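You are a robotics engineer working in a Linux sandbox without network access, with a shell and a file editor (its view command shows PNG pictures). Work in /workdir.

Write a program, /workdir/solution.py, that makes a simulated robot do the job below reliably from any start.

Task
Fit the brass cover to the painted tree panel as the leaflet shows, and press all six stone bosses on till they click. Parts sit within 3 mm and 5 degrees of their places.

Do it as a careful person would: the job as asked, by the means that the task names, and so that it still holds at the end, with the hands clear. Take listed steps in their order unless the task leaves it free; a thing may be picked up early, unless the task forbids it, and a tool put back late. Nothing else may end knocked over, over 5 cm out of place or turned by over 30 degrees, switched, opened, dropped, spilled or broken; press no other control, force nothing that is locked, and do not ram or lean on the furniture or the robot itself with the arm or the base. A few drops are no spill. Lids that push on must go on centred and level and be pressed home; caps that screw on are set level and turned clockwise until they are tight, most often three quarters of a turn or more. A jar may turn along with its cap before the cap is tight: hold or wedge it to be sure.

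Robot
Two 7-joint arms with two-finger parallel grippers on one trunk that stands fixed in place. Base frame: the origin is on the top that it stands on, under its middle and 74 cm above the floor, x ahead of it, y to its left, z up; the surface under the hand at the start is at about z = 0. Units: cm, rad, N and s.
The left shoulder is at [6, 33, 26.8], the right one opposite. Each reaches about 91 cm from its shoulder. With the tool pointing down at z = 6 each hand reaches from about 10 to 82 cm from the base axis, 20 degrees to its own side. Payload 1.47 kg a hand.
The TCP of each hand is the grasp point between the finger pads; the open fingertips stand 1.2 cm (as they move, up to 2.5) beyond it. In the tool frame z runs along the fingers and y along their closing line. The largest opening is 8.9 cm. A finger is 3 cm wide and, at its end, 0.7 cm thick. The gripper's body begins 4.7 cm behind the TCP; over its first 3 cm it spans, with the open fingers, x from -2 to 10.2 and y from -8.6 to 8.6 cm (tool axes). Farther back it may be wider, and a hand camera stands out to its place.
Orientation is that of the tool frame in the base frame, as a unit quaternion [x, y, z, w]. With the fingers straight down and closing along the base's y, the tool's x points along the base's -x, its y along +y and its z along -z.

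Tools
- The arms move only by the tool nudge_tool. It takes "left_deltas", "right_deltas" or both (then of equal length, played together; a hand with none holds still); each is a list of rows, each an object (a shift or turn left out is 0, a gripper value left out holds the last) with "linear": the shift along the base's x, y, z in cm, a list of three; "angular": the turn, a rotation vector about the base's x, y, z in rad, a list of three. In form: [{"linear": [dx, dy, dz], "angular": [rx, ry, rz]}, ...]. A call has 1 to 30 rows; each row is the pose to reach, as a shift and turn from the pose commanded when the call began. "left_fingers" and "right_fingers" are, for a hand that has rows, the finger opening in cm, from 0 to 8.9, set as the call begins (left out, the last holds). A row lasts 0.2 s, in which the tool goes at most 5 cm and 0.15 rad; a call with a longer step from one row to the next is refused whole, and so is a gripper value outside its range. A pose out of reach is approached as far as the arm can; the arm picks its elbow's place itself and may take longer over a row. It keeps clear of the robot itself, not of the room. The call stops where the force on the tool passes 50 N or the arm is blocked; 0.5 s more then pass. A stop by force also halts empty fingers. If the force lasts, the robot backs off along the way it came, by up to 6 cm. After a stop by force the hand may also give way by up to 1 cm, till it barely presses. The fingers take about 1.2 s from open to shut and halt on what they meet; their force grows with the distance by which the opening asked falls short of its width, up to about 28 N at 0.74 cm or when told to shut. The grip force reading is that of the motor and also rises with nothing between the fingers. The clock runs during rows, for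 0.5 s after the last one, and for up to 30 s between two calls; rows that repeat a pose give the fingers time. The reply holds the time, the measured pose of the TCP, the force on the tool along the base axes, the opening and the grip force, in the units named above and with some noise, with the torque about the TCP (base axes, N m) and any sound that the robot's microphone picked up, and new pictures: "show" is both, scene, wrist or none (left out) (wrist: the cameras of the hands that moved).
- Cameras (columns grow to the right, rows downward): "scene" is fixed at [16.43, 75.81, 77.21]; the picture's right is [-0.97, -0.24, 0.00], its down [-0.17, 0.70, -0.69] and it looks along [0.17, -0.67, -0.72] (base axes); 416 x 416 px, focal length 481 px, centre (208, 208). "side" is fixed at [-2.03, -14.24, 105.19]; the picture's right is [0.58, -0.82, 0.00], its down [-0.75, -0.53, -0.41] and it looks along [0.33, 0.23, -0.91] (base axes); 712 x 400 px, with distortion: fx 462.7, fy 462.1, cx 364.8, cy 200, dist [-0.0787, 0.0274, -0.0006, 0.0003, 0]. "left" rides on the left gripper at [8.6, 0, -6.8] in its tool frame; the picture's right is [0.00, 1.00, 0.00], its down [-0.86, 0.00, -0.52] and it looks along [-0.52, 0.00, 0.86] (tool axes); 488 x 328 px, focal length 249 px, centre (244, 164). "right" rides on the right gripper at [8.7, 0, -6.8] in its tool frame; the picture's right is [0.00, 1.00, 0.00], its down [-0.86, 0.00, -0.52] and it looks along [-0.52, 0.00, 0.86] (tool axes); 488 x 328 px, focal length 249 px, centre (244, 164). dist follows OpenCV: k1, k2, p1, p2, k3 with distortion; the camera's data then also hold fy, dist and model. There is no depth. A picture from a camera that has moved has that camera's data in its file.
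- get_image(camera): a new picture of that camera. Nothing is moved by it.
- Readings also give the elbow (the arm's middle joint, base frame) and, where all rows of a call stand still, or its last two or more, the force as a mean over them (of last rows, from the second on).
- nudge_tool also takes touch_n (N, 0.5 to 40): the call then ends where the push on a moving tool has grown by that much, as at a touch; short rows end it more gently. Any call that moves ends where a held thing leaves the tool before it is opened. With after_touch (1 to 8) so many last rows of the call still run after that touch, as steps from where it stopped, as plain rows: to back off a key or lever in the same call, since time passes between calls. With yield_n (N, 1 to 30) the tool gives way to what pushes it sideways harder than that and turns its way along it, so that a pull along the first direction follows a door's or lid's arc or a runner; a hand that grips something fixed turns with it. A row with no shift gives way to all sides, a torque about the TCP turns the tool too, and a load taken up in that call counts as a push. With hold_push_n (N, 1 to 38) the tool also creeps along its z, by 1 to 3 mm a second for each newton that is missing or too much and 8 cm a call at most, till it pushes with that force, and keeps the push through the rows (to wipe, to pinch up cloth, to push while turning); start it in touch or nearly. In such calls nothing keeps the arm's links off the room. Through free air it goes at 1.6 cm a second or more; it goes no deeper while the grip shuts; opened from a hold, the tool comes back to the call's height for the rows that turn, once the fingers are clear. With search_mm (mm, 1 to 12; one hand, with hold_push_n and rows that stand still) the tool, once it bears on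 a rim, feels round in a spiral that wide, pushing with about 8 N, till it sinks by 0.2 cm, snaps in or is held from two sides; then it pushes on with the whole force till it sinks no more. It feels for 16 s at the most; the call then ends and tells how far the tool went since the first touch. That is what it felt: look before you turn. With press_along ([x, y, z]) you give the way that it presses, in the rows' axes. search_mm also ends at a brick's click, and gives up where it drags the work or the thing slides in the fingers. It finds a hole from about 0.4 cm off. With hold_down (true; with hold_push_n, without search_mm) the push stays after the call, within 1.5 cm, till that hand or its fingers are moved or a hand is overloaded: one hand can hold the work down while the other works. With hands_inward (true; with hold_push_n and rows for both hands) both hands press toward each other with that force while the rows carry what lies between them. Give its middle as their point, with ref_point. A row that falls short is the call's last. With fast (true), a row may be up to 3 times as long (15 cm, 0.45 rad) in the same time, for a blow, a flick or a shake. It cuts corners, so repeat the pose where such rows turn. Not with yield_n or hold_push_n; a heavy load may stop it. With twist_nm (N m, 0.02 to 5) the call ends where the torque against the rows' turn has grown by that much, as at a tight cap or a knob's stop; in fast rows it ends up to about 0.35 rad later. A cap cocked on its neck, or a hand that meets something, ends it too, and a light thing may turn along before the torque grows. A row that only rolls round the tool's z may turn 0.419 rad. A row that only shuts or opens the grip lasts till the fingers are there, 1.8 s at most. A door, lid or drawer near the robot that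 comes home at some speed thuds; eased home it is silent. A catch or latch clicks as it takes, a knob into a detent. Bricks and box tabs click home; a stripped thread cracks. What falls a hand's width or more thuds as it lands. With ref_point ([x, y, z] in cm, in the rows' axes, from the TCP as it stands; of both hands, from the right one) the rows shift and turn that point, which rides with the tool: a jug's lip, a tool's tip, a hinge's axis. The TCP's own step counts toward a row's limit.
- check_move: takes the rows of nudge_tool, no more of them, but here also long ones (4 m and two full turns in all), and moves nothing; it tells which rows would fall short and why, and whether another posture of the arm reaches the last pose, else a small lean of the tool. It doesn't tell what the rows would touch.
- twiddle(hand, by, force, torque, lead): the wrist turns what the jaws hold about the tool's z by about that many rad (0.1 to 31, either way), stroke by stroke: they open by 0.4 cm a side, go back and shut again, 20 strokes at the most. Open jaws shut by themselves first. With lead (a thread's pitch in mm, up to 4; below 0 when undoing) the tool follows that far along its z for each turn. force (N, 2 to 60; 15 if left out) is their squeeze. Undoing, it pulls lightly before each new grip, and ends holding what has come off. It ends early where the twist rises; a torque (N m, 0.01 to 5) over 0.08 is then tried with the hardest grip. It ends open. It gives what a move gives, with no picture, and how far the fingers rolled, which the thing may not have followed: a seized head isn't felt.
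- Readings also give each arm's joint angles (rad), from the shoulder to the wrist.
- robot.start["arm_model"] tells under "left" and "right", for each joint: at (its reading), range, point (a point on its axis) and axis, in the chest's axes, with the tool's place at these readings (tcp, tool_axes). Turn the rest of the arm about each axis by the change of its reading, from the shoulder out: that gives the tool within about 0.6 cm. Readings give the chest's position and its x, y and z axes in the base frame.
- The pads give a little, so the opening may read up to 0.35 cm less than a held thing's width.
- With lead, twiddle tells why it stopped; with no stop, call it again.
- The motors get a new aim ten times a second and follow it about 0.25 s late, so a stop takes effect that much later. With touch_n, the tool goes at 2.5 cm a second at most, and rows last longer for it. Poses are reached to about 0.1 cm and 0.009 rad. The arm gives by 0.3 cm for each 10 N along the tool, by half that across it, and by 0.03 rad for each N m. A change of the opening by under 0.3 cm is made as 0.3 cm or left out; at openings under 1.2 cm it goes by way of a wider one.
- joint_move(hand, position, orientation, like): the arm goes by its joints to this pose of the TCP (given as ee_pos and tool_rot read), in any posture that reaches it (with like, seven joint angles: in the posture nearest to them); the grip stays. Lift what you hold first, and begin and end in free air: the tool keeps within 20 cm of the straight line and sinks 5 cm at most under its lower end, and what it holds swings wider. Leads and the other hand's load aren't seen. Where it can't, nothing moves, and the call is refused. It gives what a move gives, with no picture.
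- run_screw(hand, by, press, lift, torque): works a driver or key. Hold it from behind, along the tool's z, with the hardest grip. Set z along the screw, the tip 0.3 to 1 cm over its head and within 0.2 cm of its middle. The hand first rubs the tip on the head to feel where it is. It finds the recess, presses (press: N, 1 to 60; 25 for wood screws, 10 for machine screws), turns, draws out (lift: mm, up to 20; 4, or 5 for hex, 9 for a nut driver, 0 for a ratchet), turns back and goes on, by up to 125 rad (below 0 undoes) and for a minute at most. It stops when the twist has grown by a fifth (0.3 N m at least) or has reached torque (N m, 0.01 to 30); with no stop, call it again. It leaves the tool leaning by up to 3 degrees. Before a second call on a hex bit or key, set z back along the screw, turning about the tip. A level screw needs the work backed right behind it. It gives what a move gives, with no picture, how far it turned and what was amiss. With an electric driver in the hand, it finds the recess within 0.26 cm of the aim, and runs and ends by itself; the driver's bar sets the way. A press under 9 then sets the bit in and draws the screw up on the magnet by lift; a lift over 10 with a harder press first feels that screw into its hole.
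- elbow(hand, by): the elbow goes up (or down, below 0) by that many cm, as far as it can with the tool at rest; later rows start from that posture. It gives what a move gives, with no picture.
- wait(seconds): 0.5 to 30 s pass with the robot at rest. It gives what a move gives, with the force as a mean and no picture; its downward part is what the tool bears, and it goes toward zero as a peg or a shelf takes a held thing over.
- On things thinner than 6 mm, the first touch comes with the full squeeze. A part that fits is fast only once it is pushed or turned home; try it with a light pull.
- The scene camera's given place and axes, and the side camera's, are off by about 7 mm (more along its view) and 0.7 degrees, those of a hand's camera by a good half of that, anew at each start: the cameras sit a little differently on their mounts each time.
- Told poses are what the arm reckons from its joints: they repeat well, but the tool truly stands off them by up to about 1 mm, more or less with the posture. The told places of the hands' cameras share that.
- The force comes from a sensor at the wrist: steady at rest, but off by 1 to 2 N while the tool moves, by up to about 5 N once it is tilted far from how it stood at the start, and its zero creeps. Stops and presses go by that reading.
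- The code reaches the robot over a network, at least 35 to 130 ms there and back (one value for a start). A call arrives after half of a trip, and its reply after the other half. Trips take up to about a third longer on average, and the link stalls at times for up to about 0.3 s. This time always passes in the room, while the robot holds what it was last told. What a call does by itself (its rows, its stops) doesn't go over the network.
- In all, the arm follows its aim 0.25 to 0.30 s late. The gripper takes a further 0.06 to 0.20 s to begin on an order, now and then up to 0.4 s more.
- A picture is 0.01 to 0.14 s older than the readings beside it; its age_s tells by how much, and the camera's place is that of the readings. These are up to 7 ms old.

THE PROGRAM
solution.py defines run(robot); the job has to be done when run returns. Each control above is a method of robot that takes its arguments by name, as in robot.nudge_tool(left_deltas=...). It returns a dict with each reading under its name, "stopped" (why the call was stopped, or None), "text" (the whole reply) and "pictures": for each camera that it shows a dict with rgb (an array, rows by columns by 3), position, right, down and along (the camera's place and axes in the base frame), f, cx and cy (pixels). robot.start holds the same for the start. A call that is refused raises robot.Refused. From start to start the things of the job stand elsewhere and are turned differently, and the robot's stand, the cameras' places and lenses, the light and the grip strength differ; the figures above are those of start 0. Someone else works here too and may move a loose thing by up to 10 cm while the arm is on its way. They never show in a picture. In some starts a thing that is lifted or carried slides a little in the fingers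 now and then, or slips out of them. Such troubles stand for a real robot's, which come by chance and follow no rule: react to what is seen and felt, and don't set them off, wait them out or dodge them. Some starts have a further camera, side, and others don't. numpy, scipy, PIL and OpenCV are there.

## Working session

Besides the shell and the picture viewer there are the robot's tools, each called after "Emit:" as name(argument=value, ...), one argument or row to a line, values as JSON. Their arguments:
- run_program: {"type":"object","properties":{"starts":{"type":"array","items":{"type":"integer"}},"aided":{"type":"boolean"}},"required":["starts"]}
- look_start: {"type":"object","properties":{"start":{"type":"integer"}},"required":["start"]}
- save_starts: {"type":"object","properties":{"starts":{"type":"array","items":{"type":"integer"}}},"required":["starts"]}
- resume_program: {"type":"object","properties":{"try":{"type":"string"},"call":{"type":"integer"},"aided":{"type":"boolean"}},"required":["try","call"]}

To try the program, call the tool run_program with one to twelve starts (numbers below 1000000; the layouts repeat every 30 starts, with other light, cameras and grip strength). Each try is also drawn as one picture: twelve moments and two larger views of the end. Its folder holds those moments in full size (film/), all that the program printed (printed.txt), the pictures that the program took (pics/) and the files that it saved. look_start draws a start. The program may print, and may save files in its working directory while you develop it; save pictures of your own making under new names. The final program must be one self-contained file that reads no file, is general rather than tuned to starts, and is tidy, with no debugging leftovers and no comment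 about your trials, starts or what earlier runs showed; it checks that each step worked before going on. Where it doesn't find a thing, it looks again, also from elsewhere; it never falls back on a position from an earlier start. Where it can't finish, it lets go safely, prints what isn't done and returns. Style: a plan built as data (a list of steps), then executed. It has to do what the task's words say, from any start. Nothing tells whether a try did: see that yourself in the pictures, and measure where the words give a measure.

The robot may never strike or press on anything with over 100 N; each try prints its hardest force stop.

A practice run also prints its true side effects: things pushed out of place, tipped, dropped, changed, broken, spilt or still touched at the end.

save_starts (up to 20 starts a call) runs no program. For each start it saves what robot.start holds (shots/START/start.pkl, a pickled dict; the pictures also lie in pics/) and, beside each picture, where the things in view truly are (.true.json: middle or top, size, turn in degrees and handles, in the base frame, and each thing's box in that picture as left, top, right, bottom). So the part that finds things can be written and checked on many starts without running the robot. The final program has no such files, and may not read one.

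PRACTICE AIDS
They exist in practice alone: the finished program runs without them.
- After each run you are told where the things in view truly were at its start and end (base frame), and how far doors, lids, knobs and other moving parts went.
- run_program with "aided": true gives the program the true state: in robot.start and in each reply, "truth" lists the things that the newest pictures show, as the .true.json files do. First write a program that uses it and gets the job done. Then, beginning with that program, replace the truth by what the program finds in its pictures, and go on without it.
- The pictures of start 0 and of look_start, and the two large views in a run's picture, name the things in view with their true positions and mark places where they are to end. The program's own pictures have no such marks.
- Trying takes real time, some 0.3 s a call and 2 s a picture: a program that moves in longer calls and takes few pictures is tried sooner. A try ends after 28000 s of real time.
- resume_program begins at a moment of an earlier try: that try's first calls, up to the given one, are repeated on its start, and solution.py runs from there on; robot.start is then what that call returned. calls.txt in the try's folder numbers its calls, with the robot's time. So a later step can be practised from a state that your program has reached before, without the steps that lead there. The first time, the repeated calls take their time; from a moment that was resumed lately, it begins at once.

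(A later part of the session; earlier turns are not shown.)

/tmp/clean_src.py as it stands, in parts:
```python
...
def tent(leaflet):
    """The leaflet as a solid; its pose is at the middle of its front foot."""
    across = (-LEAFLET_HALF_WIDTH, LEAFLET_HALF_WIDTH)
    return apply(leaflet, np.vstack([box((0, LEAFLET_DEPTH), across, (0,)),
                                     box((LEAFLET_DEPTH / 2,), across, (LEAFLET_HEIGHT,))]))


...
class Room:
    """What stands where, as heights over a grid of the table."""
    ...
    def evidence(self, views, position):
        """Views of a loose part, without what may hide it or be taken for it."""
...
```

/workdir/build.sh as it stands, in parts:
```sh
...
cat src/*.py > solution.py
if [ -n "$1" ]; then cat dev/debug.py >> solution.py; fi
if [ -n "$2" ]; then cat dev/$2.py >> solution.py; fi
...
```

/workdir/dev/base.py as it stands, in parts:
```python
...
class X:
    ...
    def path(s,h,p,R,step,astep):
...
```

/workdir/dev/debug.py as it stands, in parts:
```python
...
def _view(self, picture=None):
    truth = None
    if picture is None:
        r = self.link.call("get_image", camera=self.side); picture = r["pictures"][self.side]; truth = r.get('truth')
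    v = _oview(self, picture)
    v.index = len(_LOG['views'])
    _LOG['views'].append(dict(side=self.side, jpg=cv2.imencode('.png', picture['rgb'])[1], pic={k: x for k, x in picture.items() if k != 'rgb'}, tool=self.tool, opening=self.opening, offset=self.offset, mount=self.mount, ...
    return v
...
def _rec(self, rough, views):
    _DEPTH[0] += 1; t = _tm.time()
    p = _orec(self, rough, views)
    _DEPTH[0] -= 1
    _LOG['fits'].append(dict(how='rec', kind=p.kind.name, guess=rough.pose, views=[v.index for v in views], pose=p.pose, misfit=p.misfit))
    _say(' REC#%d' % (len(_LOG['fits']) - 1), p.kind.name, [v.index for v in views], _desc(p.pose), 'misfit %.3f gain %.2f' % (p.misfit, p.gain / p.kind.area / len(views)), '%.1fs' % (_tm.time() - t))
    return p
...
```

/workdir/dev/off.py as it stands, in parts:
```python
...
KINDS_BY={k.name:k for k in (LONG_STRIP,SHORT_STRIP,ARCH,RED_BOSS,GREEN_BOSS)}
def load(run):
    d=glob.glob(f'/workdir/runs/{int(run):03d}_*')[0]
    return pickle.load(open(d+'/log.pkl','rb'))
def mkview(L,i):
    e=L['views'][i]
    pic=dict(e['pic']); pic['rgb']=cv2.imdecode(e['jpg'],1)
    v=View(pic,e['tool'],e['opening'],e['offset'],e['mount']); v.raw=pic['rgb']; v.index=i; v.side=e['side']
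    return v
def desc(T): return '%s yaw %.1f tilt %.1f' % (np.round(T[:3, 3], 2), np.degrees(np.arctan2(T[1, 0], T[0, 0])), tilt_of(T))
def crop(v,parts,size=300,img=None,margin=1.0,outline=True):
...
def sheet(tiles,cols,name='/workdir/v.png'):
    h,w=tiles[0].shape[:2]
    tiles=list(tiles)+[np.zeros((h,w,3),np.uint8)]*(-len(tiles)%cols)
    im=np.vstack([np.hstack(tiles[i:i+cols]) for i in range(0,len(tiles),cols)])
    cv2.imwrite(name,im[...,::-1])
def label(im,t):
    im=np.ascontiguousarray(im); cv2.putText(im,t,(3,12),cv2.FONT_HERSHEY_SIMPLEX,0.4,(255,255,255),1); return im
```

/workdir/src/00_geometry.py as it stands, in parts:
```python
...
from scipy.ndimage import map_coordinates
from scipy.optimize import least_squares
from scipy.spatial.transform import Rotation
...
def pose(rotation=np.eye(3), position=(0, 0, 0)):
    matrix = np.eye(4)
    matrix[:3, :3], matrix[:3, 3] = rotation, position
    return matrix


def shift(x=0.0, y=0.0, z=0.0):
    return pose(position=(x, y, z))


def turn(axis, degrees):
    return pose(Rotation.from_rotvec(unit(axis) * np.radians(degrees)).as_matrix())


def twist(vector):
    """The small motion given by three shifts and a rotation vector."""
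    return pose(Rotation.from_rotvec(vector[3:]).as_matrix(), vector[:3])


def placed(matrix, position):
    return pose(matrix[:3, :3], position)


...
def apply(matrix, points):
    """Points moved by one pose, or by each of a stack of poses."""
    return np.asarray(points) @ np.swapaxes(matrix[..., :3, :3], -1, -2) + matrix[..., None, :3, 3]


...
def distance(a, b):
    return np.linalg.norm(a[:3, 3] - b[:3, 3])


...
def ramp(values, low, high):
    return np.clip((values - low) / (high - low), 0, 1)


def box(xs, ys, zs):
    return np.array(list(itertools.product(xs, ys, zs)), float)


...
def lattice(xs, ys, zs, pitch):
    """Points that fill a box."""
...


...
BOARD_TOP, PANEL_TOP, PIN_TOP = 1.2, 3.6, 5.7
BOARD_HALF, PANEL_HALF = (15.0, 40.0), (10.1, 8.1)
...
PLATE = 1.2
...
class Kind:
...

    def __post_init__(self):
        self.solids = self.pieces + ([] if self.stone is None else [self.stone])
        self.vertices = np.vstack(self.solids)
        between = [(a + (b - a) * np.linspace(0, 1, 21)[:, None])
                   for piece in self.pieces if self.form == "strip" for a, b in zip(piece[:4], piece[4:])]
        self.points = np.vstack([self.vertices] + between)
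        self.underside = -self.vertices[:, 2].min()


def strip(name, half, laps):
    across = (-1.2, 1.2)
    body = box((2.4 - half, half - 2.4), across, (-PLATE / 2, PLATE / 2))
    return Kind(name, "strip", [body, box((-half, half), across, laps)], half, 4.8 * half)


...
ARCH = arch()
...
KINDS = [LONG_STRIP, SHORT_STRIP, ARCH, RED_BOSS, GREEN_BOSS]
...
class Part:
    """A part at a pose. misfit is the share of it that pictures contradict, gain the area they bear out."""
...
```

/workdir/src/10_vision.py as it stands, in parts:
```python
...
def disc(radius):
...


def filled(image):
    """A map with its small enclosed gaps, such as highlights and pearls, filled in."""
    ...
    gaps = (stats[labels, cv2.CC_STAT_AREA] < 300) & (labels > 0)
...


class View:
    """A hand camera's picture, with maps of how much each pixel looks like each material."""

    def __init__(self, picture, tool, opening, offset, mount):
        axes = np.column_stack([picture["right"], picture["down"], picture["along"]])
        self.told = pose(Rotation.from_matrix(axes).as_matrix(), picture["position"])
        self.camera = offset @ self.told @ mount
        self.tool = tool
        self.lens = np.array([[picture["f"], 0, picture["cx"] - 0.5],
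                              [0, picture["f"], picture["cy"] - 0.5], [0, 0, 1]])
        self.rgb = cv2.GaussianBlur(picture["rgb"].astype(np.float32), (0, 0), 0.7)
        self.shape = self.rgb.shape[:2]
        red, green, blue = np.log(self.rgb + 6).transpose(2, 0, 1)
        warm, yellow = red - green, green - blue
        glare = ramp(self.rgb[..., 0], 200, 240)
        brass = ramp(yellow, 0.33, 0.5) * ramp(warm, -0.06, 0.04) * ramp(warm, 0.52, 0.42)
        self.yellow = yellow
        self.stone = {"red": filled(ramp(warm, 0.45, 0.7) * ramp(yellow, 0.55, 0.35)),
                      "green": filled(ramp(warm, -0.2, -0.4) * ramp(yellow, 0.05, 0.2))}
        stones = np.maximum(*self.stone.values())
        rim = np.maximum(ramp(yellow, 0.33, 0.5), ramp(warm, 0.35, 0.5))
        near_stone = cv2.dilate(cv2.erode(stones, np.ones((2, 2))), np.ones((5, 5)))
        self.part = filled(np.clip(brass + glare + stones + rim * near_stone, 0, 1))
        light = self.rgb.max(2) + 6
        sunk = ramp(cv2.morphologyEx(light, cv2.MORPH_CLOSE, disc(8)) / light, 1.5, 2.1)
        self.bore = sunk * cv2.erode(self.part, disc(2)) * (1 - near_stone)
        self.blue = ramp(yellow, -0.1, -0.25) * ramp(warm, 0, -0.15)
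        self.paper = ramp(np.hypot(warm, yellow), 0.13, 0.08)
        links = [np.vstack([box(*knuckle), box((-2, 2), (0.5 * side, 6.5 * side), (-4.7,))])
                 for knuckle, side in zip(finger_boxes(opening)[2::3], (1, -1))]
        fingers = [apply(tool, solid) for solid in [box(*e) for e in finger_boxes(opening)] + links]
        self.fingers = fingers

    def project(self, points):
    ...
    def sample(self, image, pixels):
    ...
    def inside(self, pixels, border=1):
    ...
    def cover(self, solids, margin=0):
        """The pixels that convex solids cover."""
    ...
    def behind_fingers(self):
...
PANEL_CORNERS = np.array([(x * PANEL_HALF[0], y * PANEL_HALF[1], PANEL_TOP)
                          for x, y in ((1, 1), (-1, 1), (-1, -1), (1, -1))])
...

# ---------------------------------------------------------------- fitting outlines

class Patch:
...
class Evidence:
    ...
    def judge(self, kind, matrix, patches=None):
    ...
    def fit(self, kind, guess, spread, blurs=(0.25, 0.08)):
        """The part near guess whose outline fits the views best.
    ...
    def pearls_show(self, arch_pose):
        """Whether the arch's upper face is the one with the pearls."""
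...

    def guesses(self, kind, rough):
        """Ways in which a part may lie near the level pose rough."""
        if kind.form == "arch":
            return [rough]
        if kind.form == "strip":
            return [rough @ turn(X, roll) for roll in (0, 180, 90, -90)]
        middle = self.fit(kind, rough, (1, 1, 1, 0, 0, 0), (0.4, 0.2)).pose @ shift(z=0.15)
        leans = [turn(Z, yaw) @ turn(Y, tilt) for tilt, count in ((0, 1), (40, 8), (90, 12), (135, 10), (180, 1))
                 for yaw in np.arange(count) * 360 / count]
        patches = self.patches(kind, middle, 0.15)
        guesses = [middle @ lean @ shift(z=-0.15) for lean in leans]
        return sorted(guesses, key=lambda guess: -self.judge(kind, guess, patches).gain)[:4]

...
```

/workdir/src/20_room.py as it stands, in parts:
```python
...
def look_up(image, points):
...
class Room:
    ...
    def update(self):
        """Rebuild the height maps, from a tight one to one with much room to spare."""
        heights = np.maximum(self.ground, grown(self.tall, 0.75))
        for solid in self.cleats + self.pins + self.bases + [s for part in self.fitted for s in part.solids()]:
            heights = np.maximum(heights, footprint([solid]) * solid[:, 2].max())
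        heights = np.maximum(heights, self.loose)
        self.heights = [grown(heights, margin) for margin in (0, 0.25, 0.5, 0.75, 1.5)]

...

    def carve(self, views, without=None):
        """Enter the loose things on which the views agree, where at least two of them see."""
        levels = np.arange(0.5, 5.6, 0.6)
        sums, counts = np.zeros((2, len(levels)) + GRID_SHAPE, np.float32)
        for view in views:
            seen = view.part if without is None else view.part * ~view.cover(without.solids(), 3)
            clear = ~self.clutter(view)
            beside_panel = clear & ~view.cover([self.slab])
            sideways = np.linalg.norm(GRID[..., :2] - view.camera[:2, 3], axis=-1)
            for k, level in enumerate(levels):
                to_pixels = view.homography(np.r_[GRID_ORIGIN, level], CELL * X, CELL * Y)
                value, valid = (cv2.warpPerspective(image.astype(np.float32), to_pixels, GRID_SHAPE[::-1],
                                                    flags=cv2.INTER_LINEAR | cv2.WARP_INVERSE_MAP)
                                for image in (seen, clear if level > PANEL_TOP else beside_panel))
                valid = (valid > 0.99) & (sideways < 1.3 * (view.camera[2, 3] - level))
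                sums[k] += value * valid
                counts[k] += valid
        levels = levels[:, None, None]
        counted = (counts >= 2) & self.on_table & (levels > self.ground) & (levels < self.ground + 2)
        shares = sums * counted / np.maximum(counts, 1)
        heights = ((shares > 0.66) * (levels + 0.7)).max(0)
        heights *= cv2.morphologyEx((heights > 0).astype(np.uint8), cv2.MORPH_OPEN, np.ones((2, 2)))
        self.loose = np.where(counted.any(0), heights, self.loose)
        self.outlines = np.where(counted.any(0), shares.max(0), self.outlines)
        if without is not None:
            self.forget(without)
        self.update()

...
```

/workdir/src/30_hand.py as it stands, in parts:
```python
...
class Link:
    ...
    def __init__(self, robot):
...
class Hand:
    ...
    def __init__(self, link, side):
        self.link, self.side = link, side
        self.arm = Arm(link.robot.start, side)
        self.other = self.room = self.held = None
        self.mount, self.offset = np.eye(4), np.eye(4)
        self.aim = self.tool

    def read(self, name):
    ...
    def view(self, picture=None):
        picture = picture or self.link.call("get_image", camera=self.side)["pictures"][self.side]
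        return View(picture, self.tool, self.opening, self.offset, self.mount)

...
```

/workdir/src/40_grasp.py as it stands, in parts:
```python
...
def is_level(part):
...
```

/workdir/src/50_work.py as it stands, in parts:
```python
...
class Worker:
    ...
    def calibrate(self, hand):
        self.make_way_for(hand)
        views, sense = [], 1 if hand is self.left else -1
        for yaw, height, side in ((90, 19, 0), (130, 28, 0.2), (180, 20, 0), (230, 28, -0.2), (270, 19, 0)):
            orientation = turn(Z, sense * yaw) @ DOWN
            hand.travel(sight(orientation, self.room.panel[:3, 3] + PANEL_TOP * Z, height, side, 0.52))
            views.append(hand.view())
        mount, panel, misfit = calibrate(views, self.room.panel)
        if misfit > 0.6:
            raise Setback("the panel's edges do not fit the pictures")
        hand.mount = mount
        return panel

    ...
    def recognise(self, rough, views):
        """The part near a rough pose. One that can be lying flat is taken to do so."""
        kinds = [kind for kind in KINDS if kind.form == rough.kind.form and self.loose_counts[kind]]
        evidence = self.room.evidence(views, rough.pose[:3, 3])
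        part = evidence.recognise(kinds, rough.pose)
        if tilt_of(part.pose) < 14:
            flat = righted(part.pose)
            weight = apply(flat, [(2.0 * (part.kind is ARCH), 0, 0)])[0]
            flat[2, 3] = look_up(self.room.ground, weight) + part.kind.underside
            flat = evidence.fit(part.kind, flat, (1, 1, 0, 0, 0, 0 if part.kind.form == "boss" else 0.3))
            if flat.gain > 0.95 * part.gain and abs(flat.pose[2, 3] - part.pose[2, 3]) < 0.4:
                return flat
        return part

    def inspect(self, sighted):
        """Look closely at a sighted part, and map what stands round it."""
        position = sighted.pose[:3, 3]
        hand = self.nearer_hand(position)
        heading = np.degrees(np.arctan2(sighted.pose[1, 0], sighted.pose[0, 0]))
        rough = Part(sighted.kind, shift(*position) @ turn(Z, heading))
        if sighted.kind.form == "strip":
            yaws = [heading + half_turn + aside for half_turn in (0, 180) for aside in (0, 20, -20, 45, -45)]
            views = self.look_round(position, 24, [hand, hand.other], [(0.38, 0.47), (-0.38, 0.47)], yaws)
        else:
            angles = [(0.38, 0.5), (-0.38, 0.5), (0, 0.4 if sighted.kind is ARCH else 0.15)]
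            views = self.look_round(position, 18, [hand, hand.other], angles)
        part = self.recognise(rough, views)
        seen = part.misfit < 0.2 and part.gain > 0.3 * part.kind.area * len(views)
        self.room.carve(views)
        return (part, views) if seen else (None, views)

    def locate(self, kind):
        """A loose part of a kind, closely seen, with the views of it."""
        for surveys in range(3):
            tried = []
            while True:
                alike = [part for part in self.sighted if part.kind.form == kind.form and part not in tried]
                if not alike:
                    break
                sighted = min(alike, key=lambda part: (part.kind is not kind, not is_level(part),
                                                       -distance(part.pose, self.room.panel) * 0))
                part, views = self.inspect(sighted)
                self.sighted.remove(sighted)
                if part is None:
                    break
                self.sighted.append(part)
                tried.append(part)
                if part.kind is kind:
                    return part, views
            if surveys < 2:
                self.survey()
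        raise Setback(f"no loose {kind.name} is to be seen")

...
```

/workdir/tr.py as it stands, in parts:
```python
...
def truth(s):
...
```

Emit:
run_program(
  starts=[10],
)

```text
start 10: the program ran to its end; ended at 75 s after 45 calls; force stops 0; side effects: none; picture: runs/007_start10/film.png
truly, at the start (base frame, cm): long brass strip middle [24.0, 26.4, 1.8], turned 86.0 degrees; long brass strip middle [31.2, 23.1, 1.8], turned -91.0 degrees; short brass strip middle [39.1, -25.6, 1.8], turned -27.0 degrees; short brass strip middle [39.2, -43.6, 1.8], turned 104.0 degrees; brass arch middle [21.4, -33.2, 1.8], turned -70.0 degrees; red stone boss middle [43.4, 15.8, 2.2], turned -26.0 degrees; red stone boss middle [26.5, 3.6, 2.2], turned 62.0 degrees; red stone boss middle [21.8, 7.4, 2.2], turned 45.0 degrees; red stone boss middle [22.6, 13.6, 2.2], turned 101.0 degrees; green stone boss middle [41.7, 2.8, 2.2], turned 34.0 degrees; green stone boss middle [41.9, 7.2, 2.2], turned 116.0 degrees; painted tree panel middle [35.9, -10.0, 3.5], turned -90.0 degrees; brass cover leaflet middle [61.9, -10.0, 13.3], turned -90.0 degrees; brass cover work board middle [35.9, -10.0, 1.0], turned -90.0 degrees
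truly, at the end (base frame, cm): long brass strip middle [24.0, 26.4, 1.8], turned 86.0 degrees; long brass strip middle [31.2, 23.1, 1.8], turned -91.0 degrees; short brass strip middle [39.1, -25.6, 1.8], turned -27.0 degrees; short brass strip middle [39.2, -43.6, 1.8], turned 104.0 degrees; brass arch middle [21.4, -33.2, 1.8], turned -70.0 degrees; red stone boss middle [43.4, 15.8, 2.2], turned -26.0 degrees; red stone boss middle [26.5, 3.6, 2.2], turned 62.0 degrees; red stone boss middle [21.8, 7.4, 2.2], turned 45.0 degrees; red stone boss middle [22.6, 13.6, 2.2], turned 101.0 degrees; green stone boss middle [41.7, 2.8, 2.2], turned 34.0 degrees; green stone boss middle [41.9, 7.2, 2.2], turned 116.0 degrees; painted tree panel middle [35.9, -10.0, 3.5], turned -90.0 degrees; brass cover work board middle [35.9, -10.0, 1.0], turned -90.0 degrees; brass cover leaflet middle [61.9, -10.0, 13.3], turned -90.0 degrees
5] F[-0.1, 0.1, -0.4] w8.88 
   .33 t45 joint r  -> [34.99, -43.63, 41.97] F[-0.5, 0.0, 0.0] w8.88 
   .34 t48 joint l  -> [49.42, -0.89, 27.17] F[0.0, -0.1, 0.1] w8.88 
   .36 t50 joint l  -> [50.27, 26.05, 27.23] F[-0.1, -0.1, 0.0] w8.88 
   .38 t53 joint l  -> [29.4, 22.95, 27.18] F[-0.1, -0.3, 0.0] w8.88 
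   .40 t56 joint l  -> [27.13, -3.27, 27.16] F[0.2, -0.3, 0.1] w8.88 
 REC#0 short brass strip [13, 14, 15, 16, 17, 18, 19, 20] [ 39.43 -43.49   1.8 ] yaw 104.2 tilt 0.0 misfit 0.034 gain 0.54 0.9s
 REC#1 long brass strip [13, 14, 15, 16, 17, 18, 19, 20] [31.12 23.4   1.8 ] yaw 89.1 tilt 0.0 misfit 0.041 gain 0.45 1.3s
 REC#2 short brass strip [13, 14, 15, 16, 17, 18, 19, 20] [ 39.2  -25.42   1.8 ] yaw 153.3 tilt 0.0 misfit 0.048 gain 0.83 1.4s
 REC#3 long brass strip [13, 14, 15, 16, 17, 18, 19, 20] [23.91 26.64  1.8 ] yaw 85.9 tilt 0.0 misfit 0.042 gain 0.50 1.1s
 REC#4 brass arch [13, 14, 15, 16, 17, 18, 19, 20] [ 19.85 -33.63   1.8 ] yaw 19.6 tilt 0.0 misfit 0.023 gain 0.51 0.2s
 REC#5 red stone boss [13, 14, 15, 16, 17, 18, 19, 20] [26.48  3.79  1.85] yaw 135.9 tilt 0.0 misfit 0.177 gain 0.83 1.9s
 REC#6 green stone boss [13, 14, 15, 16, 17, 18, 19, 20] [43.46 16.01  1.93] yaw 145.8 tilt 155.0 misfit 0.061 gain 0.58 1.3s
 REC#7 red stone boss [13, 14, 15, 16, 17, 18, 19, 20] [21.73  7.62  1.85] yaw 136.3 tilt 0.0 misfit 0.145 gain 0.76 1.6s
 REC#8 green stone boss [13, 14, 15, 16, 17, 18, 19, 20] [41.93  7.4   1.91] yaw -108.0 tilt 136.5 misfit 0.216 gain 0.20 1.5s
 REC#9 green stone boss [13, 14, 15, 16, 17, 18, 19, 20] [41.72  3.02  1.88] yaw 145.3 tilt 142.7 misfit 0.205 gain 0.26 1.5s
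 REC#10 green stone boss [13, 14, 15, 16, 17, 18, 19, 20] [22.68 13.78  1.99] yaw 5.9 tilt 107.7 misfit 0.107 gain 0.46 1.8s
STEP long brass strip [ 35.96 -16.71   4.2 ] yaw 0.2 tilt 0.0
   .42 t74 joint l  -> [39.54, 27.69, 18.99] F[0.0, -0.2, 0.1] w8.88 
   .44 t75 joint l  -> [26.46, 15.06, 19.04] F[-0.1, 0.0, 0.0] w8.88 
 REC#11 long brass strip [21, 22] [31.15 23.25  1.7 ] yaw 89.2 tilt 153.0 misfit 0.032 gain 1.10 0.9s
SETBACK the long brass strip cannot be grasped where it lies
Traceback (most recent call last):
  File "solution.py", line 1331, in wrapped
    body(robot)
    ~~~~^^^^^^^
  File "solution.py", line 1348, in _t
    h = w.fetch(kind, seat)
  File "solution.py", line 1252, in fetch
    raise Setback(f"the {kind.name} cannot be grasped where it lies")
<run_path>.Setback: the long brass strip cannot be grasped where it lies

real 65 s, cpu 19 s
```

```bash
cd /workdir && cat > dev/fitsheet.py <<'EOF'
exec(open('/workdir/dev/off.py').read())
# usage: fitsheet.py run k1 k2 ...   (SIZE env)
import os
L=load(sys.argv[1]); size=int(os.environ.get('SIZE',200))
room=Room(L['panel'],L['leaflet'])
tiles=[]
for k in map(int,sys.argv[2:]):
    f=L['fits'][k]; p=Part(KINDS_BY[f['kind']],f['pose'])
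    vs=[mkview(L,i) for i in f['views']]
    ign=[np.unpackbits(m).reshape(v.shape)>0 for m,v in zip(f['ignored'],vs)] if 'ignored' in f else room.evidence(vs,f['guess'][:3,3]).ignored
    n=0
    for v,m in zip(vs,ign):
        if not v.inside(v.project(p.pose[None,:3,3]))[0] and len(vs)>3: continue
        n+=1
        if n>int(os.environ.get('MAXV',3)): break
        im=np.dstack([v.part*255,v.part*255*(1-v.bore),np.maximum(v.part*255*(1-np.maximum(*v.stone.values())),0)]).astype(np.uint8); im[m]=im[m]//2+np.array([0,0,100],np.uint8)
        tiles+=[label(crop(v,[p],size,outline=False),'%d v%d'%(k,v.index)),crop(v,[p],size,im)]
sheet(tiles,int(os.environ.get('COLS',1200//size)))
EOF
SIZE=200 python3 dev/fitsheet.py 7 6 8 10 11; grep CAL runs/007*/printed.txt
```

```text
CAL mount [ 0.05 -0.15 -1.2 ] [-0.48  0.29  0.08] panel [35.94 -9.81] 0.18 misfit 0.133
CAL mount [-0.07 -0.04 -0.35] [ 0.29 -0.11 -0.1 ] panel [35.93 -9.89] -0.10 misfit 0.133
```

View /workdir/v.png

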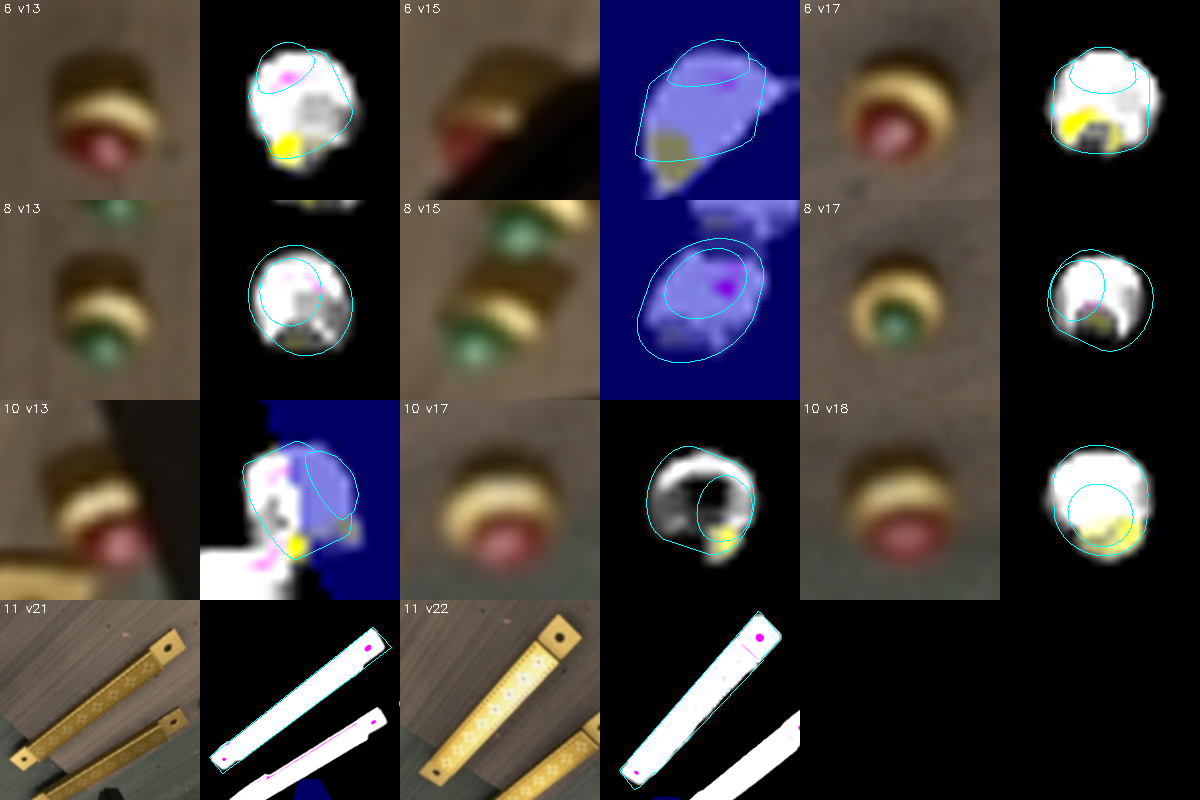

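```bash
cd /workdir && cat > /tmp/a.py <<'EOF'
exec(open('/workdir/dev/off.py').read())
sys.path.insert(0,'/workdir'); import tr
tiles=[]
for s in range(30):
    st=pickle.load(open(f'/workdir/shots/{s}/start.pkl','rb'))
    T=tr.truth(s); pc=[t for t in T if 'panel' in t['name']][0]['centre']
    room=Room(shift(pc[0],pc[1]),shift(pc[0]+16.35,pc[1]))
    row=[]
    for side in ('left','right'):
        tool=pose(Rotation.from_quat(st[side+'_tool_rot']).as_matrix(),st[side+'_ee_pos'])
        v=View(st['pictures'][side],tool,8.9,np.eye(4),np.eye(4))
        m=v.cover([apply(room.panel,box((-14,14),(-39,39),(1.2,)))])&~v.cover([room.slab,tent(room.leaflet)],8)&~v.behind_fingers()&(v.part<0.1)
        l=np.log(v.rgb+6); u=l[...,0]-l[...,1]; w=l[...,1]-l[...,2]
        b=(v.part>0.9)&~v.cover([room.slab,tent(room.leaflet)],8)&~v.behind_fingers()
        b=cv2.erode(b.astype(np.uint8),disc(2))>0
        if m.sum()>500: row.append('%s board u %.2f v %.2f(%.2f..%.2f) G %3.0f | brass u %.2f v %.2f..%.2f..%.2f'%(side[0],np.median(u[m]),np.median(w[m]),*np.percentile(w[m],(2,98)),np.median(v.rgb[...,1][m]),*( (np.median(u[b]),*np.percentile(w[b],(5,50,95))) if b.sum()>20 else (0,0,0,0))))
        if side=='left': tiles.append(label(cv2.resize(st['pictures'][side]['rgb'],(244,164),interpolation=cv2.INTER_AREA),str(s)))
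    print('%2d'%s,'  ||  '.join(row))
sheet(tiles,5)
EOF
python3 /tmp/a.py
```

```text
 0 l board u 0.07 v 0.11(0.08..0.19) G  84 | brass u 0.19 v 0.44..0.75..0.97  ||  r board u 0.11 v 0.13(0.09..0.21) G  64 | brass u 0.24 v 0.51..0.75..1.05
 1 l board u 0.11 v 0.17(0.15..0.20) G 100 | brass u 0.21 v 0.50..0.70..0.89  ||  r board u 0.10 v 0.15(0.12..0.27) G  74 | brass u 0.24 v 0.57..0.79..1.07
 2 l board u 0.09 v 0.18(0.16..0.22) G  89 | brass u 0.22 v 0.33..0.68..0.92  ||  r board u 0.07 v 0.17(0.13..0.24) G  72 | brass u 0.21 v 0.54..0.82..1.16
 3 l board u 0.09 v 0.13(0.10..0.24) G  93 | brass u 0.20 v 0.11..0.69..0.91  ||  r board u 0.03 v 0.10(0.07..0.23) G  82 | brass u 0.16 v 0.46..0.70..0.91
 4 l board u 0.13 v 0.21(0.19..0.26) G  94 | brass u 0.30 v 0.46..0.51..1.02  ||  r board u 0.13 v 0.21(0.18..0.26) G  65 | brass u 0.28 v 0.59..0.87..1.14
 5 l board u 0.11 v 0.18(0.16..0.22) G  98 | brass u 0.26 v 0.25..0.66..1.03  ||  r board u 0.05 v 0.15(0.12..0.20) G  88 | brass u 0.20 v 0.55..0.78..1.03
 6 l board u 0.10 v 0.10(0.07..0.16) G  91 | brass u 0.22 v 0.20..0.75..0.99  ||  r board u 0.03 v 0.08(0.05..0.17) G 101 | brass u 0.14 v 0.16..0.62..0.90
 7 l board u 0.03 v 0.12(0.09..0.15) G  76 | brass u 0.17 v 0.36..0.73..0.96  ||  r board u 0.10 v 0.14(0.10..0.20) G  53 | brass u 0.31 v 0.59..1.02..1.30
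 8 l board u 0.10 v 0.21(0.19..0.24) G  88 | brass u 0.28 v 0.40..0.50..0.94  ||  r board u 0.10 v 0.18(0.16..0.25) G  88 | brass u 0.23 v 0.56..0.76..1.05
 9 l board u 0.05 v 0.08(0.06..0.12) G 109 | brass u 0.04 v -0.08..0.44..0.71  ||  r board u 0.02 v 0.11(0.09..0.18) G  85 | brass u 0.15 v 0.45..0.69..0.95
10 l board u 0.12 v 0.14(0.11..0.18) G  86 | brass u 0.30 v 0.30..0.40..0.50  ||  r board u 0.15 v 0.21(0.18..0.25) G  69 | brass u 0.28 v 0.57..0.87..1.17
11 l board u 0.04 v 0.12(0.10..0.21) G 103 | brass u 0.17 v 0.36..0.71..0.93  ||  r board u 0.08 v 0.14(0.11..0.24) G  96 | brass u 0.21 v 0.51..0.71..0.91
12 l board u 0.17 v 0.23(0.20..0.26) G  88 | brass u 0.34 v 0.47..0.50..0.92  ||  r board u 0.10 v 0.21(0.17..0.26) G  70 | brass u 0.24 v 0.62..0.85..1.16
13 l board u 0.14 v 0.20(0.17..0.28) G  89 | brass u 0.28 v 0.48..0.70..0.95  ||  r board u 0.15 v 0.22(0.20..0.26) G  71 | brass u 0.28 v 0.63..0.89..1.18
14 l board u 0.14 v 0.20(0.17..0.23) G 109 | brass u 0.24 v 0.13..0.71..0.95  ||  r board u 0.18 v 0.23(0.19..0.28) G  80 | brass u 0.31 v 0.56..0.86..1.19
15 l board u 0.08 v 0.14(0.11..0.17) G 111 | brass u 0.14 v 0.05..0.51..0.82  ||  r board u 0.13 v 0.17(0.14..0.20) G  93 | brass u 0.29 v 0.56..0.76..1.07
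16 l board u 0.07 v 0.15(0.12..0.19) G 105 | brass u 0.09 v 0.09..0.42..0.79  ||  r board u 0.11 v 0.16(0.13..0.22) G  82 | brass u 0.27 v 0.55..0.81..1.11
17 l board u 0.13 v 0.16(0.14..0.21) G  97 | brass u 0.26 v 0.19..0.62..0.91  ||  r board u 0.06 v 0.14(0.12..0.17) G  91 | brass u 0.23 v 0.50..0.84..1.13
18 l board u 0.11 v 0.13(0.10..0.20) G  99 | brass u 0.21 v 0.38..0.62..0.88  ||  r board u 0.06 v 0.13(0.10..0.25) G  93 | brass u 0.18 v 0.56..0.71..0.89
19 l board u 0.13 v 0.18(0.16..0.23) G 101 | brass u 0.25 v 0.28..0.68..0.92  ||  r board u 0.13 v 0.19(0.16..0.24) G  71 | brass u 0.26 v 0.55..0.79..1.05
20 l board u 0.14 v 0.19(0.17..0.26) G  88 | brass u 0.28 v 0.35..0.71..0.99  ||  r board u 0.14 v 0.20(0.16..0.25) G  78 | brass u 0.29 v 0.53..0.82..1.14
21 l board u 0.09 v 0.15(0.13..0.18) G  95 | brass u 0.27 v -0.01..0.40..0.62  ||  r board u 0.12 v 0.17(0.15..0.26) G  60 | brass u 0.29 v 0.59..0.88..1.17
22 l board u 0.08 v 0.14(0.11..0.19) G 107 | brass u 0.21 v 0.20..0.70..0.95  ||  r board u 0.09 v 0.15(0.11..0.25) G  85 | brass u 0.22 v 0.56..0.76..0.98
23 l board u 0.08 v 0.10(0.08..0.25) G  90 | brass u 0.20 v 0.42..0.69..0.86  ||  r board u 0.09 v 0.14(0.10..0.22) G  69 | brass u 0.24 v 0.51..0.77..1.01
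24 l board u 0.11 v 0.16(0.13..0.24) G  79 | brass u 0.22 v 0.17..0.72..0.95  ||  r board u 0.12 v 0.20(0.17..0.27) G  79 | brass u 0.26 v 0.46..0.85..1.14
25 l board u 0.06 v 0.11(0.09..0.22) G  96 | brass u 0.17 v 0.06..0.61..0.85  ||  r board u 0.10 v 0.14(0.11..0.26) G  77 | brass u 0.21 v 0.53..0.70..0.91
26 l board u 0.15 v 0.21(0.18..0.25) G  87 | brass u 0.32 v 0.47..0.53..0.98  ||  r board u 0.08 v 0.16(0.13..0.21) G  74 | brass u 0.22 v 0.37..0.75..1.08
27 l board u 0.06 v 0.14(0.12..0.21) G  76 | brass u 0.19 v 0.31..0.74..0.98  ||  r board u 0.05 v 0.14(0.11..0.20) G  69 | brass u 0.20 v 0.47..0.75..1.02
28 l board u 0.13 v 0.16(0.14..0.26) G  90 | brass u 0.23 v 0.36..0.70..0.89  ||  r board u 0.15 v 0.18(0.16..0.25) G  71 | brass u 0.28 v 0.57..0.83..1.10
29 l board u 0.13 v 0.17(0.14..0.20) G  98 | brass u 0.26 v 0.21..0.50..0.72  ||  r board u 0.11 v 0.13(0.11..0.21) G  75 | brass u 0.26 v 0.36..0.71..1.04
```

View /workdir/v.png

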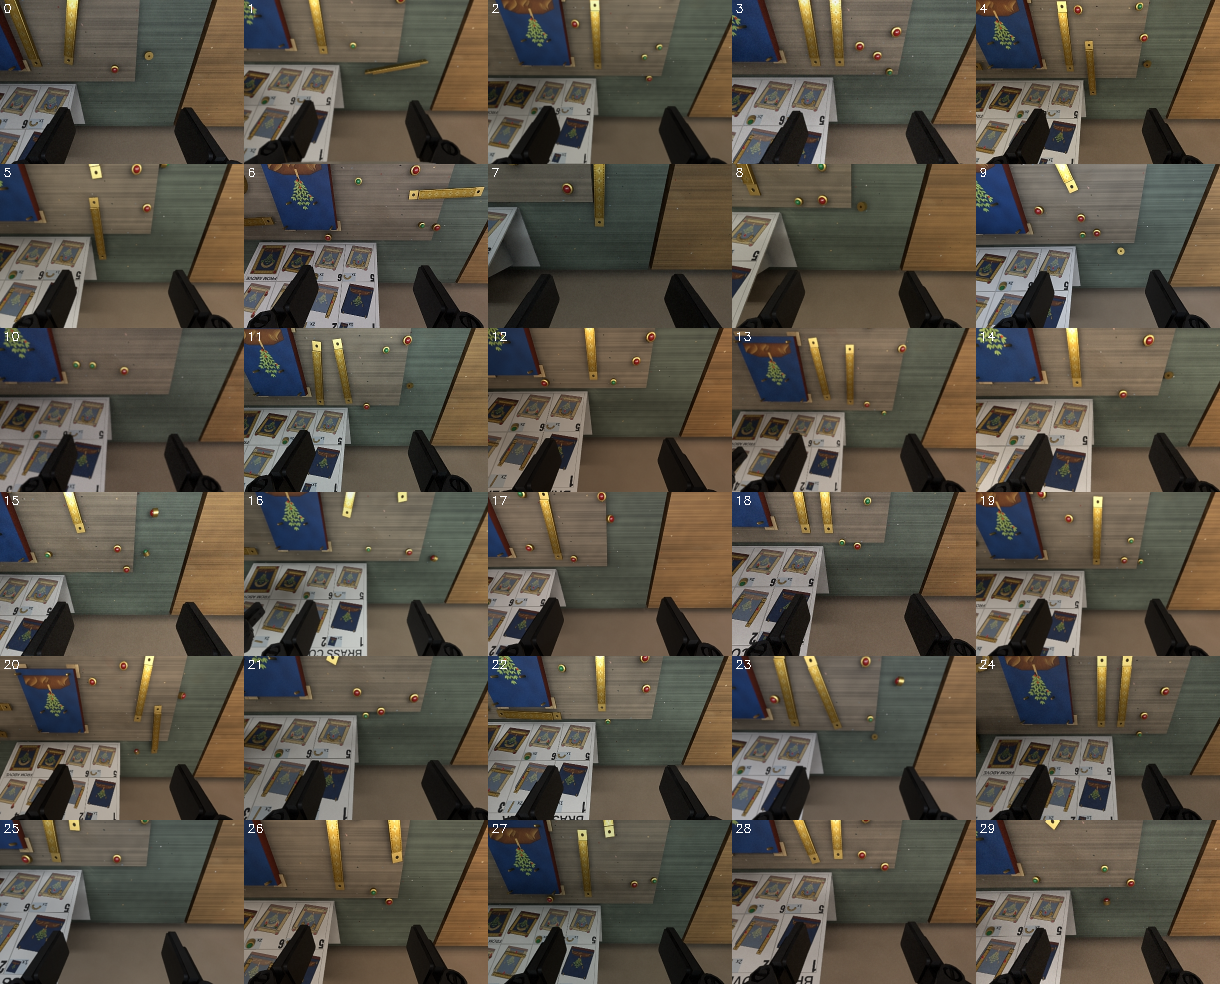

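```bash
cd /workdir && python3 - <<'EOF'
p='src/00_geometry.py'; s=open(p).read()
s=s.replace("from scipy.optimize import least_squares","from scipy.optimize import least_squares, linprog")
a=s.index("    def __post_init__"); b=s.index("def strip(")
s=s[:a]+'''    def __post_init__(self):
        self.solids = self.pieces + ([] if self.stone is None else [self.stone])
        self.vertices = self.points = np.vstack(self.solids)
        if self.form == "strip":
            self.points = np.vstack([lattice(*zip(piece.min(0), piece.max(0)), 0.6) for piece in self.pieces])
        self.underside = -self.vertices[:, 2].min()
        self.balance_point = 1.9 * X * (self.form == "arch")


'''+s[b:]
open(p,'w').write(s)

p='src/10_vision.py'; s=open(p).read()
s=s.replace("def __init__(self, picture, tool, opening, offset, mount):","def __init__(self, picture, tool, opening, offset, mount, tint):")
a=s.index("        red, green, blue = np.log"); b=s.index("        light = self.rgb.max(2)")
s=s[:a]+'''        red, green, blue = np.log(self.rgb + 6).transpose(2, 0, 1)
        self.warm, self.yellow = warm, yellow = red - green - tint[0], green - blue - tint[1]
        glare = ramp(self.rgb[..., 0], 200, 240)
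        golden = ramp(yellow + 0.14 * ramp(self.rgb[..., 0], 140, 210), 0.32, 0.48)
        brass = golden * ramp(warm, -0.06, 0.04) * ramp(warm, 0.52, 0.42)
        self.stone = {"red": filled(ramp(warm - yellow, 0.2, 0.45) * ramp(warm, 0.3, 0.5)),
                      "green": filled(ramp(warm, -0.14, -0.32) * ramp(yellow, 0.1, 0.22))}
        stones = np.maximum(*self.stone.values())
        near_stone = cv2.dilate(cv2.erode(stones, np.ones((2, 2))), disc(3))
        rim = np.maximum(golden, ramp(warm, 0.25, 0.4)) * near_stone
        self.part = filled(np.clip(brass + glare + stones + rim, 0, 1))
'''+s[b:]
s=s.replace('''# ---------------------------------------------------------------- fitting outlines
''','''def tint_of(views, panel):
    """The camera's colour cast: how far the board round the panel is off its own colour."""
    x, y = PANEL_HALF
    wood = apply(panel, lattice((-x - 4, x + 4), (-y - 12, y + 12), (BOARD_TOP, BOARD_TOP), 0.5))
    colours = []
    for view in views:
        pixels = view.project(wood)
        hidden = view.behind_fingers() | view.cover([apply(panel, PANEL_CORNERS)], 20) | (view.part > 0.3)
        pixels = pixels[view.inside(pixels) & (view.sample(hidden.astype(np.float32), pixels) == 0)]
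        colours.append(np.column_stack([view.sample(view.warm, pixels), view.sample(view.yellow, pixels)]))
    return np.median(np.vstack(colours), 0) - (0.10, 0.16)


# ---------------------------------------------------------------- fitting outlines
''')
a=s.index("    def guesses(self")
s=s[:a]+'''    def pattern_shows(self, part):
        """Whether a strip's upper face is the one with the pattern."""
        lift = np.sign(part.pose[2, 2]) * PLATE / 2
        body = part.kind.half_length - 3
        contrasts = []
        for view in self.views:
            light = np.log(view.rgb.sum(2) + 18)
            grain = np.abs(light - cv2.GaussianBlur(light, (0, 0), 2.5))
            pixels = view.project(apply(part.pose, lattice((-body, body), (-0.4, 0.4), (lift, lift), 0.1)))
            contrasts.append(view.sample(grain, pixels).mean())
        return max(contrasts)

    def tipped_boss(self, kind, rough):
        """The boss near a rough pose, leaning whichever way fits best."""
        middle = self.fit(kind, rough, (1, 1, 1, 0, 0, 0), (0.4, 0.2)).pose @ shift(z=0.15)
        leans = [turn(Z, yaw) @ turn(Y, tilt) for tilt, count in ((0, 1), (40, 8), (90, 12), (135, 10), (180, 1))
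                 for yaw in np.arange(count) * 360 / count]
        patches = self.patches(kind, middle, 0.15)
        guesses = sorted((middle @ lean @ shift(z=-0.15) for lean in leans),
                         key=lambda guess: -self.judge(kind, guess, patches).gain)
        return max((self.fit(kind, guess, (1, 1, 1, 0.5, 0.5, 0), (0.25, 0.08)) for guess in guesses[:4]), key=gain_of)


def gain_of(part):
    return part.gain
'''
open(p,'w').write(s)

p='src/20_room.py'; s=open(p).read()
s=s.replace('''        heights = np.maximum(heights, self.loose)
        self.heights''','''        self.support = np.where(heights < 7, heights, self.ground)
        heights = np.maximum(heights, self.loose)
        self.heights''')
s=s.replace('''    def carve(self''','''    def settled(self, kind, matrix, nudge=(0, 0)):
        """The pose, near the given one, in which a part rests on what is under it."""
        for _ in range(3):
            points = apply(matrix, kind.points)
            weight = apply(matrix, [kind.balance_point])[0] + (*nudge, 0)
            levers = np.column_stack([np.ones(len(points)), points[:, :2] - weight[:2]])
            gaps = points[:, 2] - look_up(self.support, points)
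            rise, *slope = linprog([1, 0, 0], -levers, gaps, bounds=[(None, None), (-0.4, 0.4), (-0.4, 0.4)]).x
            matrix = shift(*weight + rise * Z) @ twist(np.array([0, 0, 0, slope[1], -slope[0], 0])) \\
                @ shift(*-weight) @ matrix
        return matrix

    def resting(self, evidence, kind, attitude):
        """The part that fits the views best while it rests in about that attitude."""
        sliding = [float(abs(component) < 0.7) for component in attitude[2, :3]]
        spread = sliding + [0.3 * (1 - free) * (kind.form != "boss") for free in sliding]
        attitude = placed(attitude, [*attitude[:2, 3], 0])
        low = apply(attitude, kind.vertices)[:, 2].min()
        flat = shift(z=look_up(self.support, apply(attitude, [kind.balance_point])[0]) - low) @ attitude
        options = [evidence.fit(kind, flat, spread, (0.5, 0.2, 0.08))]
        points = apply(options[0].pose, kind.points)
        if kind.form != "boss" and np.ptp(look_up(self.support, points)) > 0.1:
            for nudge in ((0.5, 0.5), (-0.5, 0.5), (0.5, -0.5), (-0.5, -0.5)):
                rest = self.settled(kind, options[0].pose, nudge)
                if all(np.abs(rest - option.pose)[2].max() > 0.05 for option in options):
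                    rest = self.settled(kind, evidence.fit(kind, rest, spread).pose, nudge)
                    options.append(evidence.fit(kind, rest, spread, (0.08,)))
        return max(options, key=gain_of)

    def recognise(self, kinds, rough, views):
        """The kind and the full pose of the loose part near a level pose, whichever way up it lies."""
        evidence = self.evidence(views, rough[:3, 3])
        if kinds[0].form == "boss":
            free = max((evidence.tipped_boss(kind, rough) for kind in kinds), key=gain_of)
            rests = [self.resting(evidence, kind, placed(rough, free.pose[:3, 3])) for kind in kinds]
        else:
            rolls = (0, 180, 90, -90) if kinds[0].form == "strip" else (0,)
            rests = [self.resting(evidence, kind, rough @ turn(X, roll)) for kind in kinds for roll in rolls]
            rest = max(rests, key=gain_of)
            free = evidence.fit(rest.kind, rest.pose, (1, 1, 1, 0.5, 0.5, 0.5), (0.4, 0.15, 0.08))
        rest = max(rests, key=gain_of)
        best = rest if rest.gain > 0.93 * free.gain else free
        if best.kind is ARCH and not evidence.pearls_show(best.pose):
            best.pose = best.pose @ turn(X, 180)
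        best.debug = [round(r.gain / free.gain, 3) for r in rests]
        if best.kind.form == "strip": best.debug.append('pattern %.3f' % evidence.pattern_shows(best))
        return best

    def carve(self''')
open(p,'w').write(s)

p='src/30_hand.py'; s=open(p).read()
s=s.replace("self.mount, self.offset = np.eye(4), np.eye(4)","self.mount, self.offset, self.tint = np.eye(4), np.eye(4), np.zeros(2)")
s=s.replace("self.offset, self.mount)","self.offset, self.mount, self.tint)")
open(p,'w').write(s)

p='src/50_work.py'; s=open(p).read()
s=s.replace("        hand.mount = mount\n","        hand.mount, hand.tint = mount, hand.tint + tint_of(views, panel)\n")
a=s.index('        """The part near a rough pose. One'); b=s.index("    def inspect")
s=s[:a]+'''        kinds = [kind for kind in KINDS if kind.form == rough.kind.form and self.loose_counts[kind]]
        return self.room.recognise(kinds, rough.pose, views)

'''+s[b:]
s=s.replace('''key=lambda part: (part.kind is not kind, not is_level(part),
                                                       -distance(part.pose, self.room.panel) * 0))''','''key=lambda part: (part.kind is not kind, not is_level(part)))''')
open(p,'w').write(s)
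p='dev/debug.py'; s=open(p).read()
s=s.replace("mount=self.mount, truth","mount=self.mount, tint=self.tint, truth").replace("'%.1fs' % (_tm.time() - t))","getattr(p, 'debug', ''), '%.1fs' % (_tm.time() - t))")
open(p,'w').write(s)
p='dev/off.py'; s=open(p).read()
s=s.replace("def mkview(L,i):","def mkview(L,i,tint=None):").replace("e['mount']);","e['mount'],tint if tint is not None else e.get('tint',L.get('tints',{}).get(e['side'],(0,0))));")
s=s.replace("    return pickle.load(open(d+'/log.pkl','rb'))","""    L=pickle.load(open(d+'/log.pkl','rb'))
    if 'tint' not in L['views'][0]:
        L['tints']={s:tint_of([mkview(L,i,(0,0)) for i in r],L['panel']) for s,r in (('left',range(3,8)),('right',range(8,13)))}
    return L""")
open(p,'w').write(s)
EOF
cat > dev/rerec.py <<'EOF'
exec(open('/workdir/dev/off.py').read())
for run in sys.argv[1:]:
    L=load(run); print(L.get('tints'))
    room=Room(L['panel'],L['leaflet'])
    for k,f in enumerate(L['fits']):
        if f['how']!='rec': continue
        kind=KINDS_BY[f['kind']]; vs=[mkview(L,i) for i in f['views']]; t=time.time()
        q=room.recognise([x for x in KINDS if x.form==kind.form],f['guess'],vs)
        print(k,len(vs),q.kind.name,desc(q.pose),'%.3f %.2f'%(q.misfit,q.gain/q.kind.area/len(vs)),getattr(q,'debug',''),'%.1fs'%(time.time()-t))
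EOF
python3 dev/rerec.py 6 7 | sed 's/np.float64//g'
```

```text
{'left': array([-0.04, -0.06]), 'right': array([ 0.01, -0.04])}
0 2 short brass strip [ 35.43 -30.35   1.8 ] yaw 157.1 tilt 0.0 0.022 1.20 [(0.906), (0.924), (0.742), (0.748), (1.004), (0.959), (0.759), (0.759), 'pattern 0.055'] 0.3s
1 2 brass arch [ 21.63 -17.75   1.41] yaw -104.0 tilt 11.5 0.021 0.97 [(0.994)] 0.3s
2 2 short brass strip [ 42.99 -16.68   1.8 ] yaw 24.2 tilt 0.0 0.018 1.27 [(0.939), (0.96), (0.738), (0.738), (1.003), (0.96), (0.738), (0.732), 'pattern 0.063'] 0.4s
3 2 long brass strip [35.67 11.71  1.8 ] yaw 0.2 tilt 0.0 0.025 1.18 [(1.004), (0.986), (0.743), (0.747), (0.961), (0.935), (0.716), (0.716), 'pattern 0.056'] 0.4s
4 2 red stone boss [19.82 16.37  1.22] yaw 138.1 tilt 34.0 0.016 1.39 [(0.738), (0.473)] 0.4s
5 2 red stone boss [19.82 16.37  1.22] yaw 138.1 tilt 34.0 0.016 1.39 [(0.738), (0.473)] 0.5s
6 2 long brass strip [35.26 23.71  1.8 ] yaw 163.2 tilt 0.0 0.012 1.23 [(1.003), (0.974), (0.735), (0.752), (0.856), (0.854), (0.655), (0.642), 'pattern 0.053'] 0.3s
7 2 green stone boss [18.49 24.77  1.12] yaw 3.4 tilt 131.7 0.008 1.25 [(0.241), (0.534)] 0.7s
8 2 green stone boss [18.49 24.77  1.12] yaw 3.4 tilt 131.7 0.008 1.25 [(0.241), (0.534)] 0.6s
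9 2 red stone boss [19.98 32.97  1.28] yaw -0.0 tilt 38.5 0.031 1.25 [(0.666), (0.479)] 0.5s
10 2 red stone boss [19.98 32.97  1.28] yaw -0.0 tilt 38.5 0.031 1.25 [(0.666), (0.479)] 0.5s
11 2 red stone boss [46.29 34.02  1.85] yaw 0.0 tilt 0.0 0.035 1.71 [(1.007), (0.455)] 0.4s
12 2 red stone boss [46.29 34.02  1.85] yaw 0.0 tilt 0.0 0.035 1.71 [(1.007), (0.455)] 0.4s
13 2 green stone boss [26.1  41.36  0.65] yaw 0.0 tilt 0.0 0.078 1.85 [(0.387), (1.001)] 0.5s
14 2 green stone boss [26.1  41.36  0.65] yaw 0.0 tilt 0.0 0.078 1.85 [(0.387), (1.001)] 0.5s
15 2 red stone boss [42.4  43.53  1.38] yaw 108.0 tilt 177.7 0.005 1.45 [(0.45), (0.476)] 0.6s
16 2 red stone boss [42.4  43.53  1.38] yaw 108.0 tilt 177.7 0.005 1.45 [(0.45), (0.476)] 0.6s
{'left': array([ 0.03, -0.02]), 'right': array([0.04, 0.05])}
0 8 short brass strip [ 39.43 -43.48   1.8 ] yaw 104.2 tilt 0.0 0.027 0.54 [(0.797), (0.798), (0.793), (0.796), (1.002), (0.971), (0.996), (0.988), 'pattern 0.155'] 1.3s
1 8 long brass strip [31.12 23.39  1.8 ] yaw 89.1 tilt 0.0 0.034 0.48 [(0.99), (0.967), (0.787), (0.8), (0.874), (0.881), (0.714), (0.703), 'pattern 0.179'] 0.9s
2 8 short brass strip [ 39.2  -25.43   1.8 ] yaw 153.3 tilt 0.0 0.042 0.83 [(0.834), (0.834), (0.7), (0.702), (0.998), (0.947), (0.774), (0.783), 'pattern 0.091'] 0.6s
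3 8 long brass strip [23.91 26.68  1.8 ] yaw 85.9 tilt 0.0 0.035 0.53 [(0.993), (0.957), (0.858), (0.875), (0.845), (0.866), (0.782), (0.764), 'pattern 0.094'] 1.0s
4 8 brass arch [ 19.86 -33.64   1.8 ] yaw 19.7 tilt 0.0 0.024 0.48 [(0.969)] 0.5s
5 8 red stone boss [26.47  3.79  1.85] yaw 0.0 tilt 0.0 0.136 1.01 [(0.982), (0.618)] 1.3s
6 8 red stone boss [43.42 16.02  2.08] yaw 90.9 tilt 8.6 0.137 0.54 [(0.929), (0.696)] 1.0s
7 8 red stone boss [21.73  7.61  1.85] yaw 0.0 tilt 0.0 0.117 0.87 [(0.969), (0.587)] 1.4s
8 8 green stone boss [41.92  7.47  1.85] yaw 0.0 tilt 0.0 0.227 0.41 [(-0.291), (0.951)] 1.1s
9 8 green stone boss [41.73  3.06  1.85] yaw 0.0 tilt 0.0 0.240 0.47 [(-0.288), (0.984)] 1.1s
10 8 red stone boss [22.67 13.8   2.1 ] yaw 137.2 tilt 16.8 0.133 0.52 [(0.885), (0.687)] 1.3s
11 2 long brass strip [31.18 23.3   1.8 ] yaw 89.1 tilt 0.0 0.025 1.15 [(0.997), (0.975), (0.715), (0.735), (0.839), (0.83), (0.635), (0.617), 'pattern 0.034'] 0.6s
```

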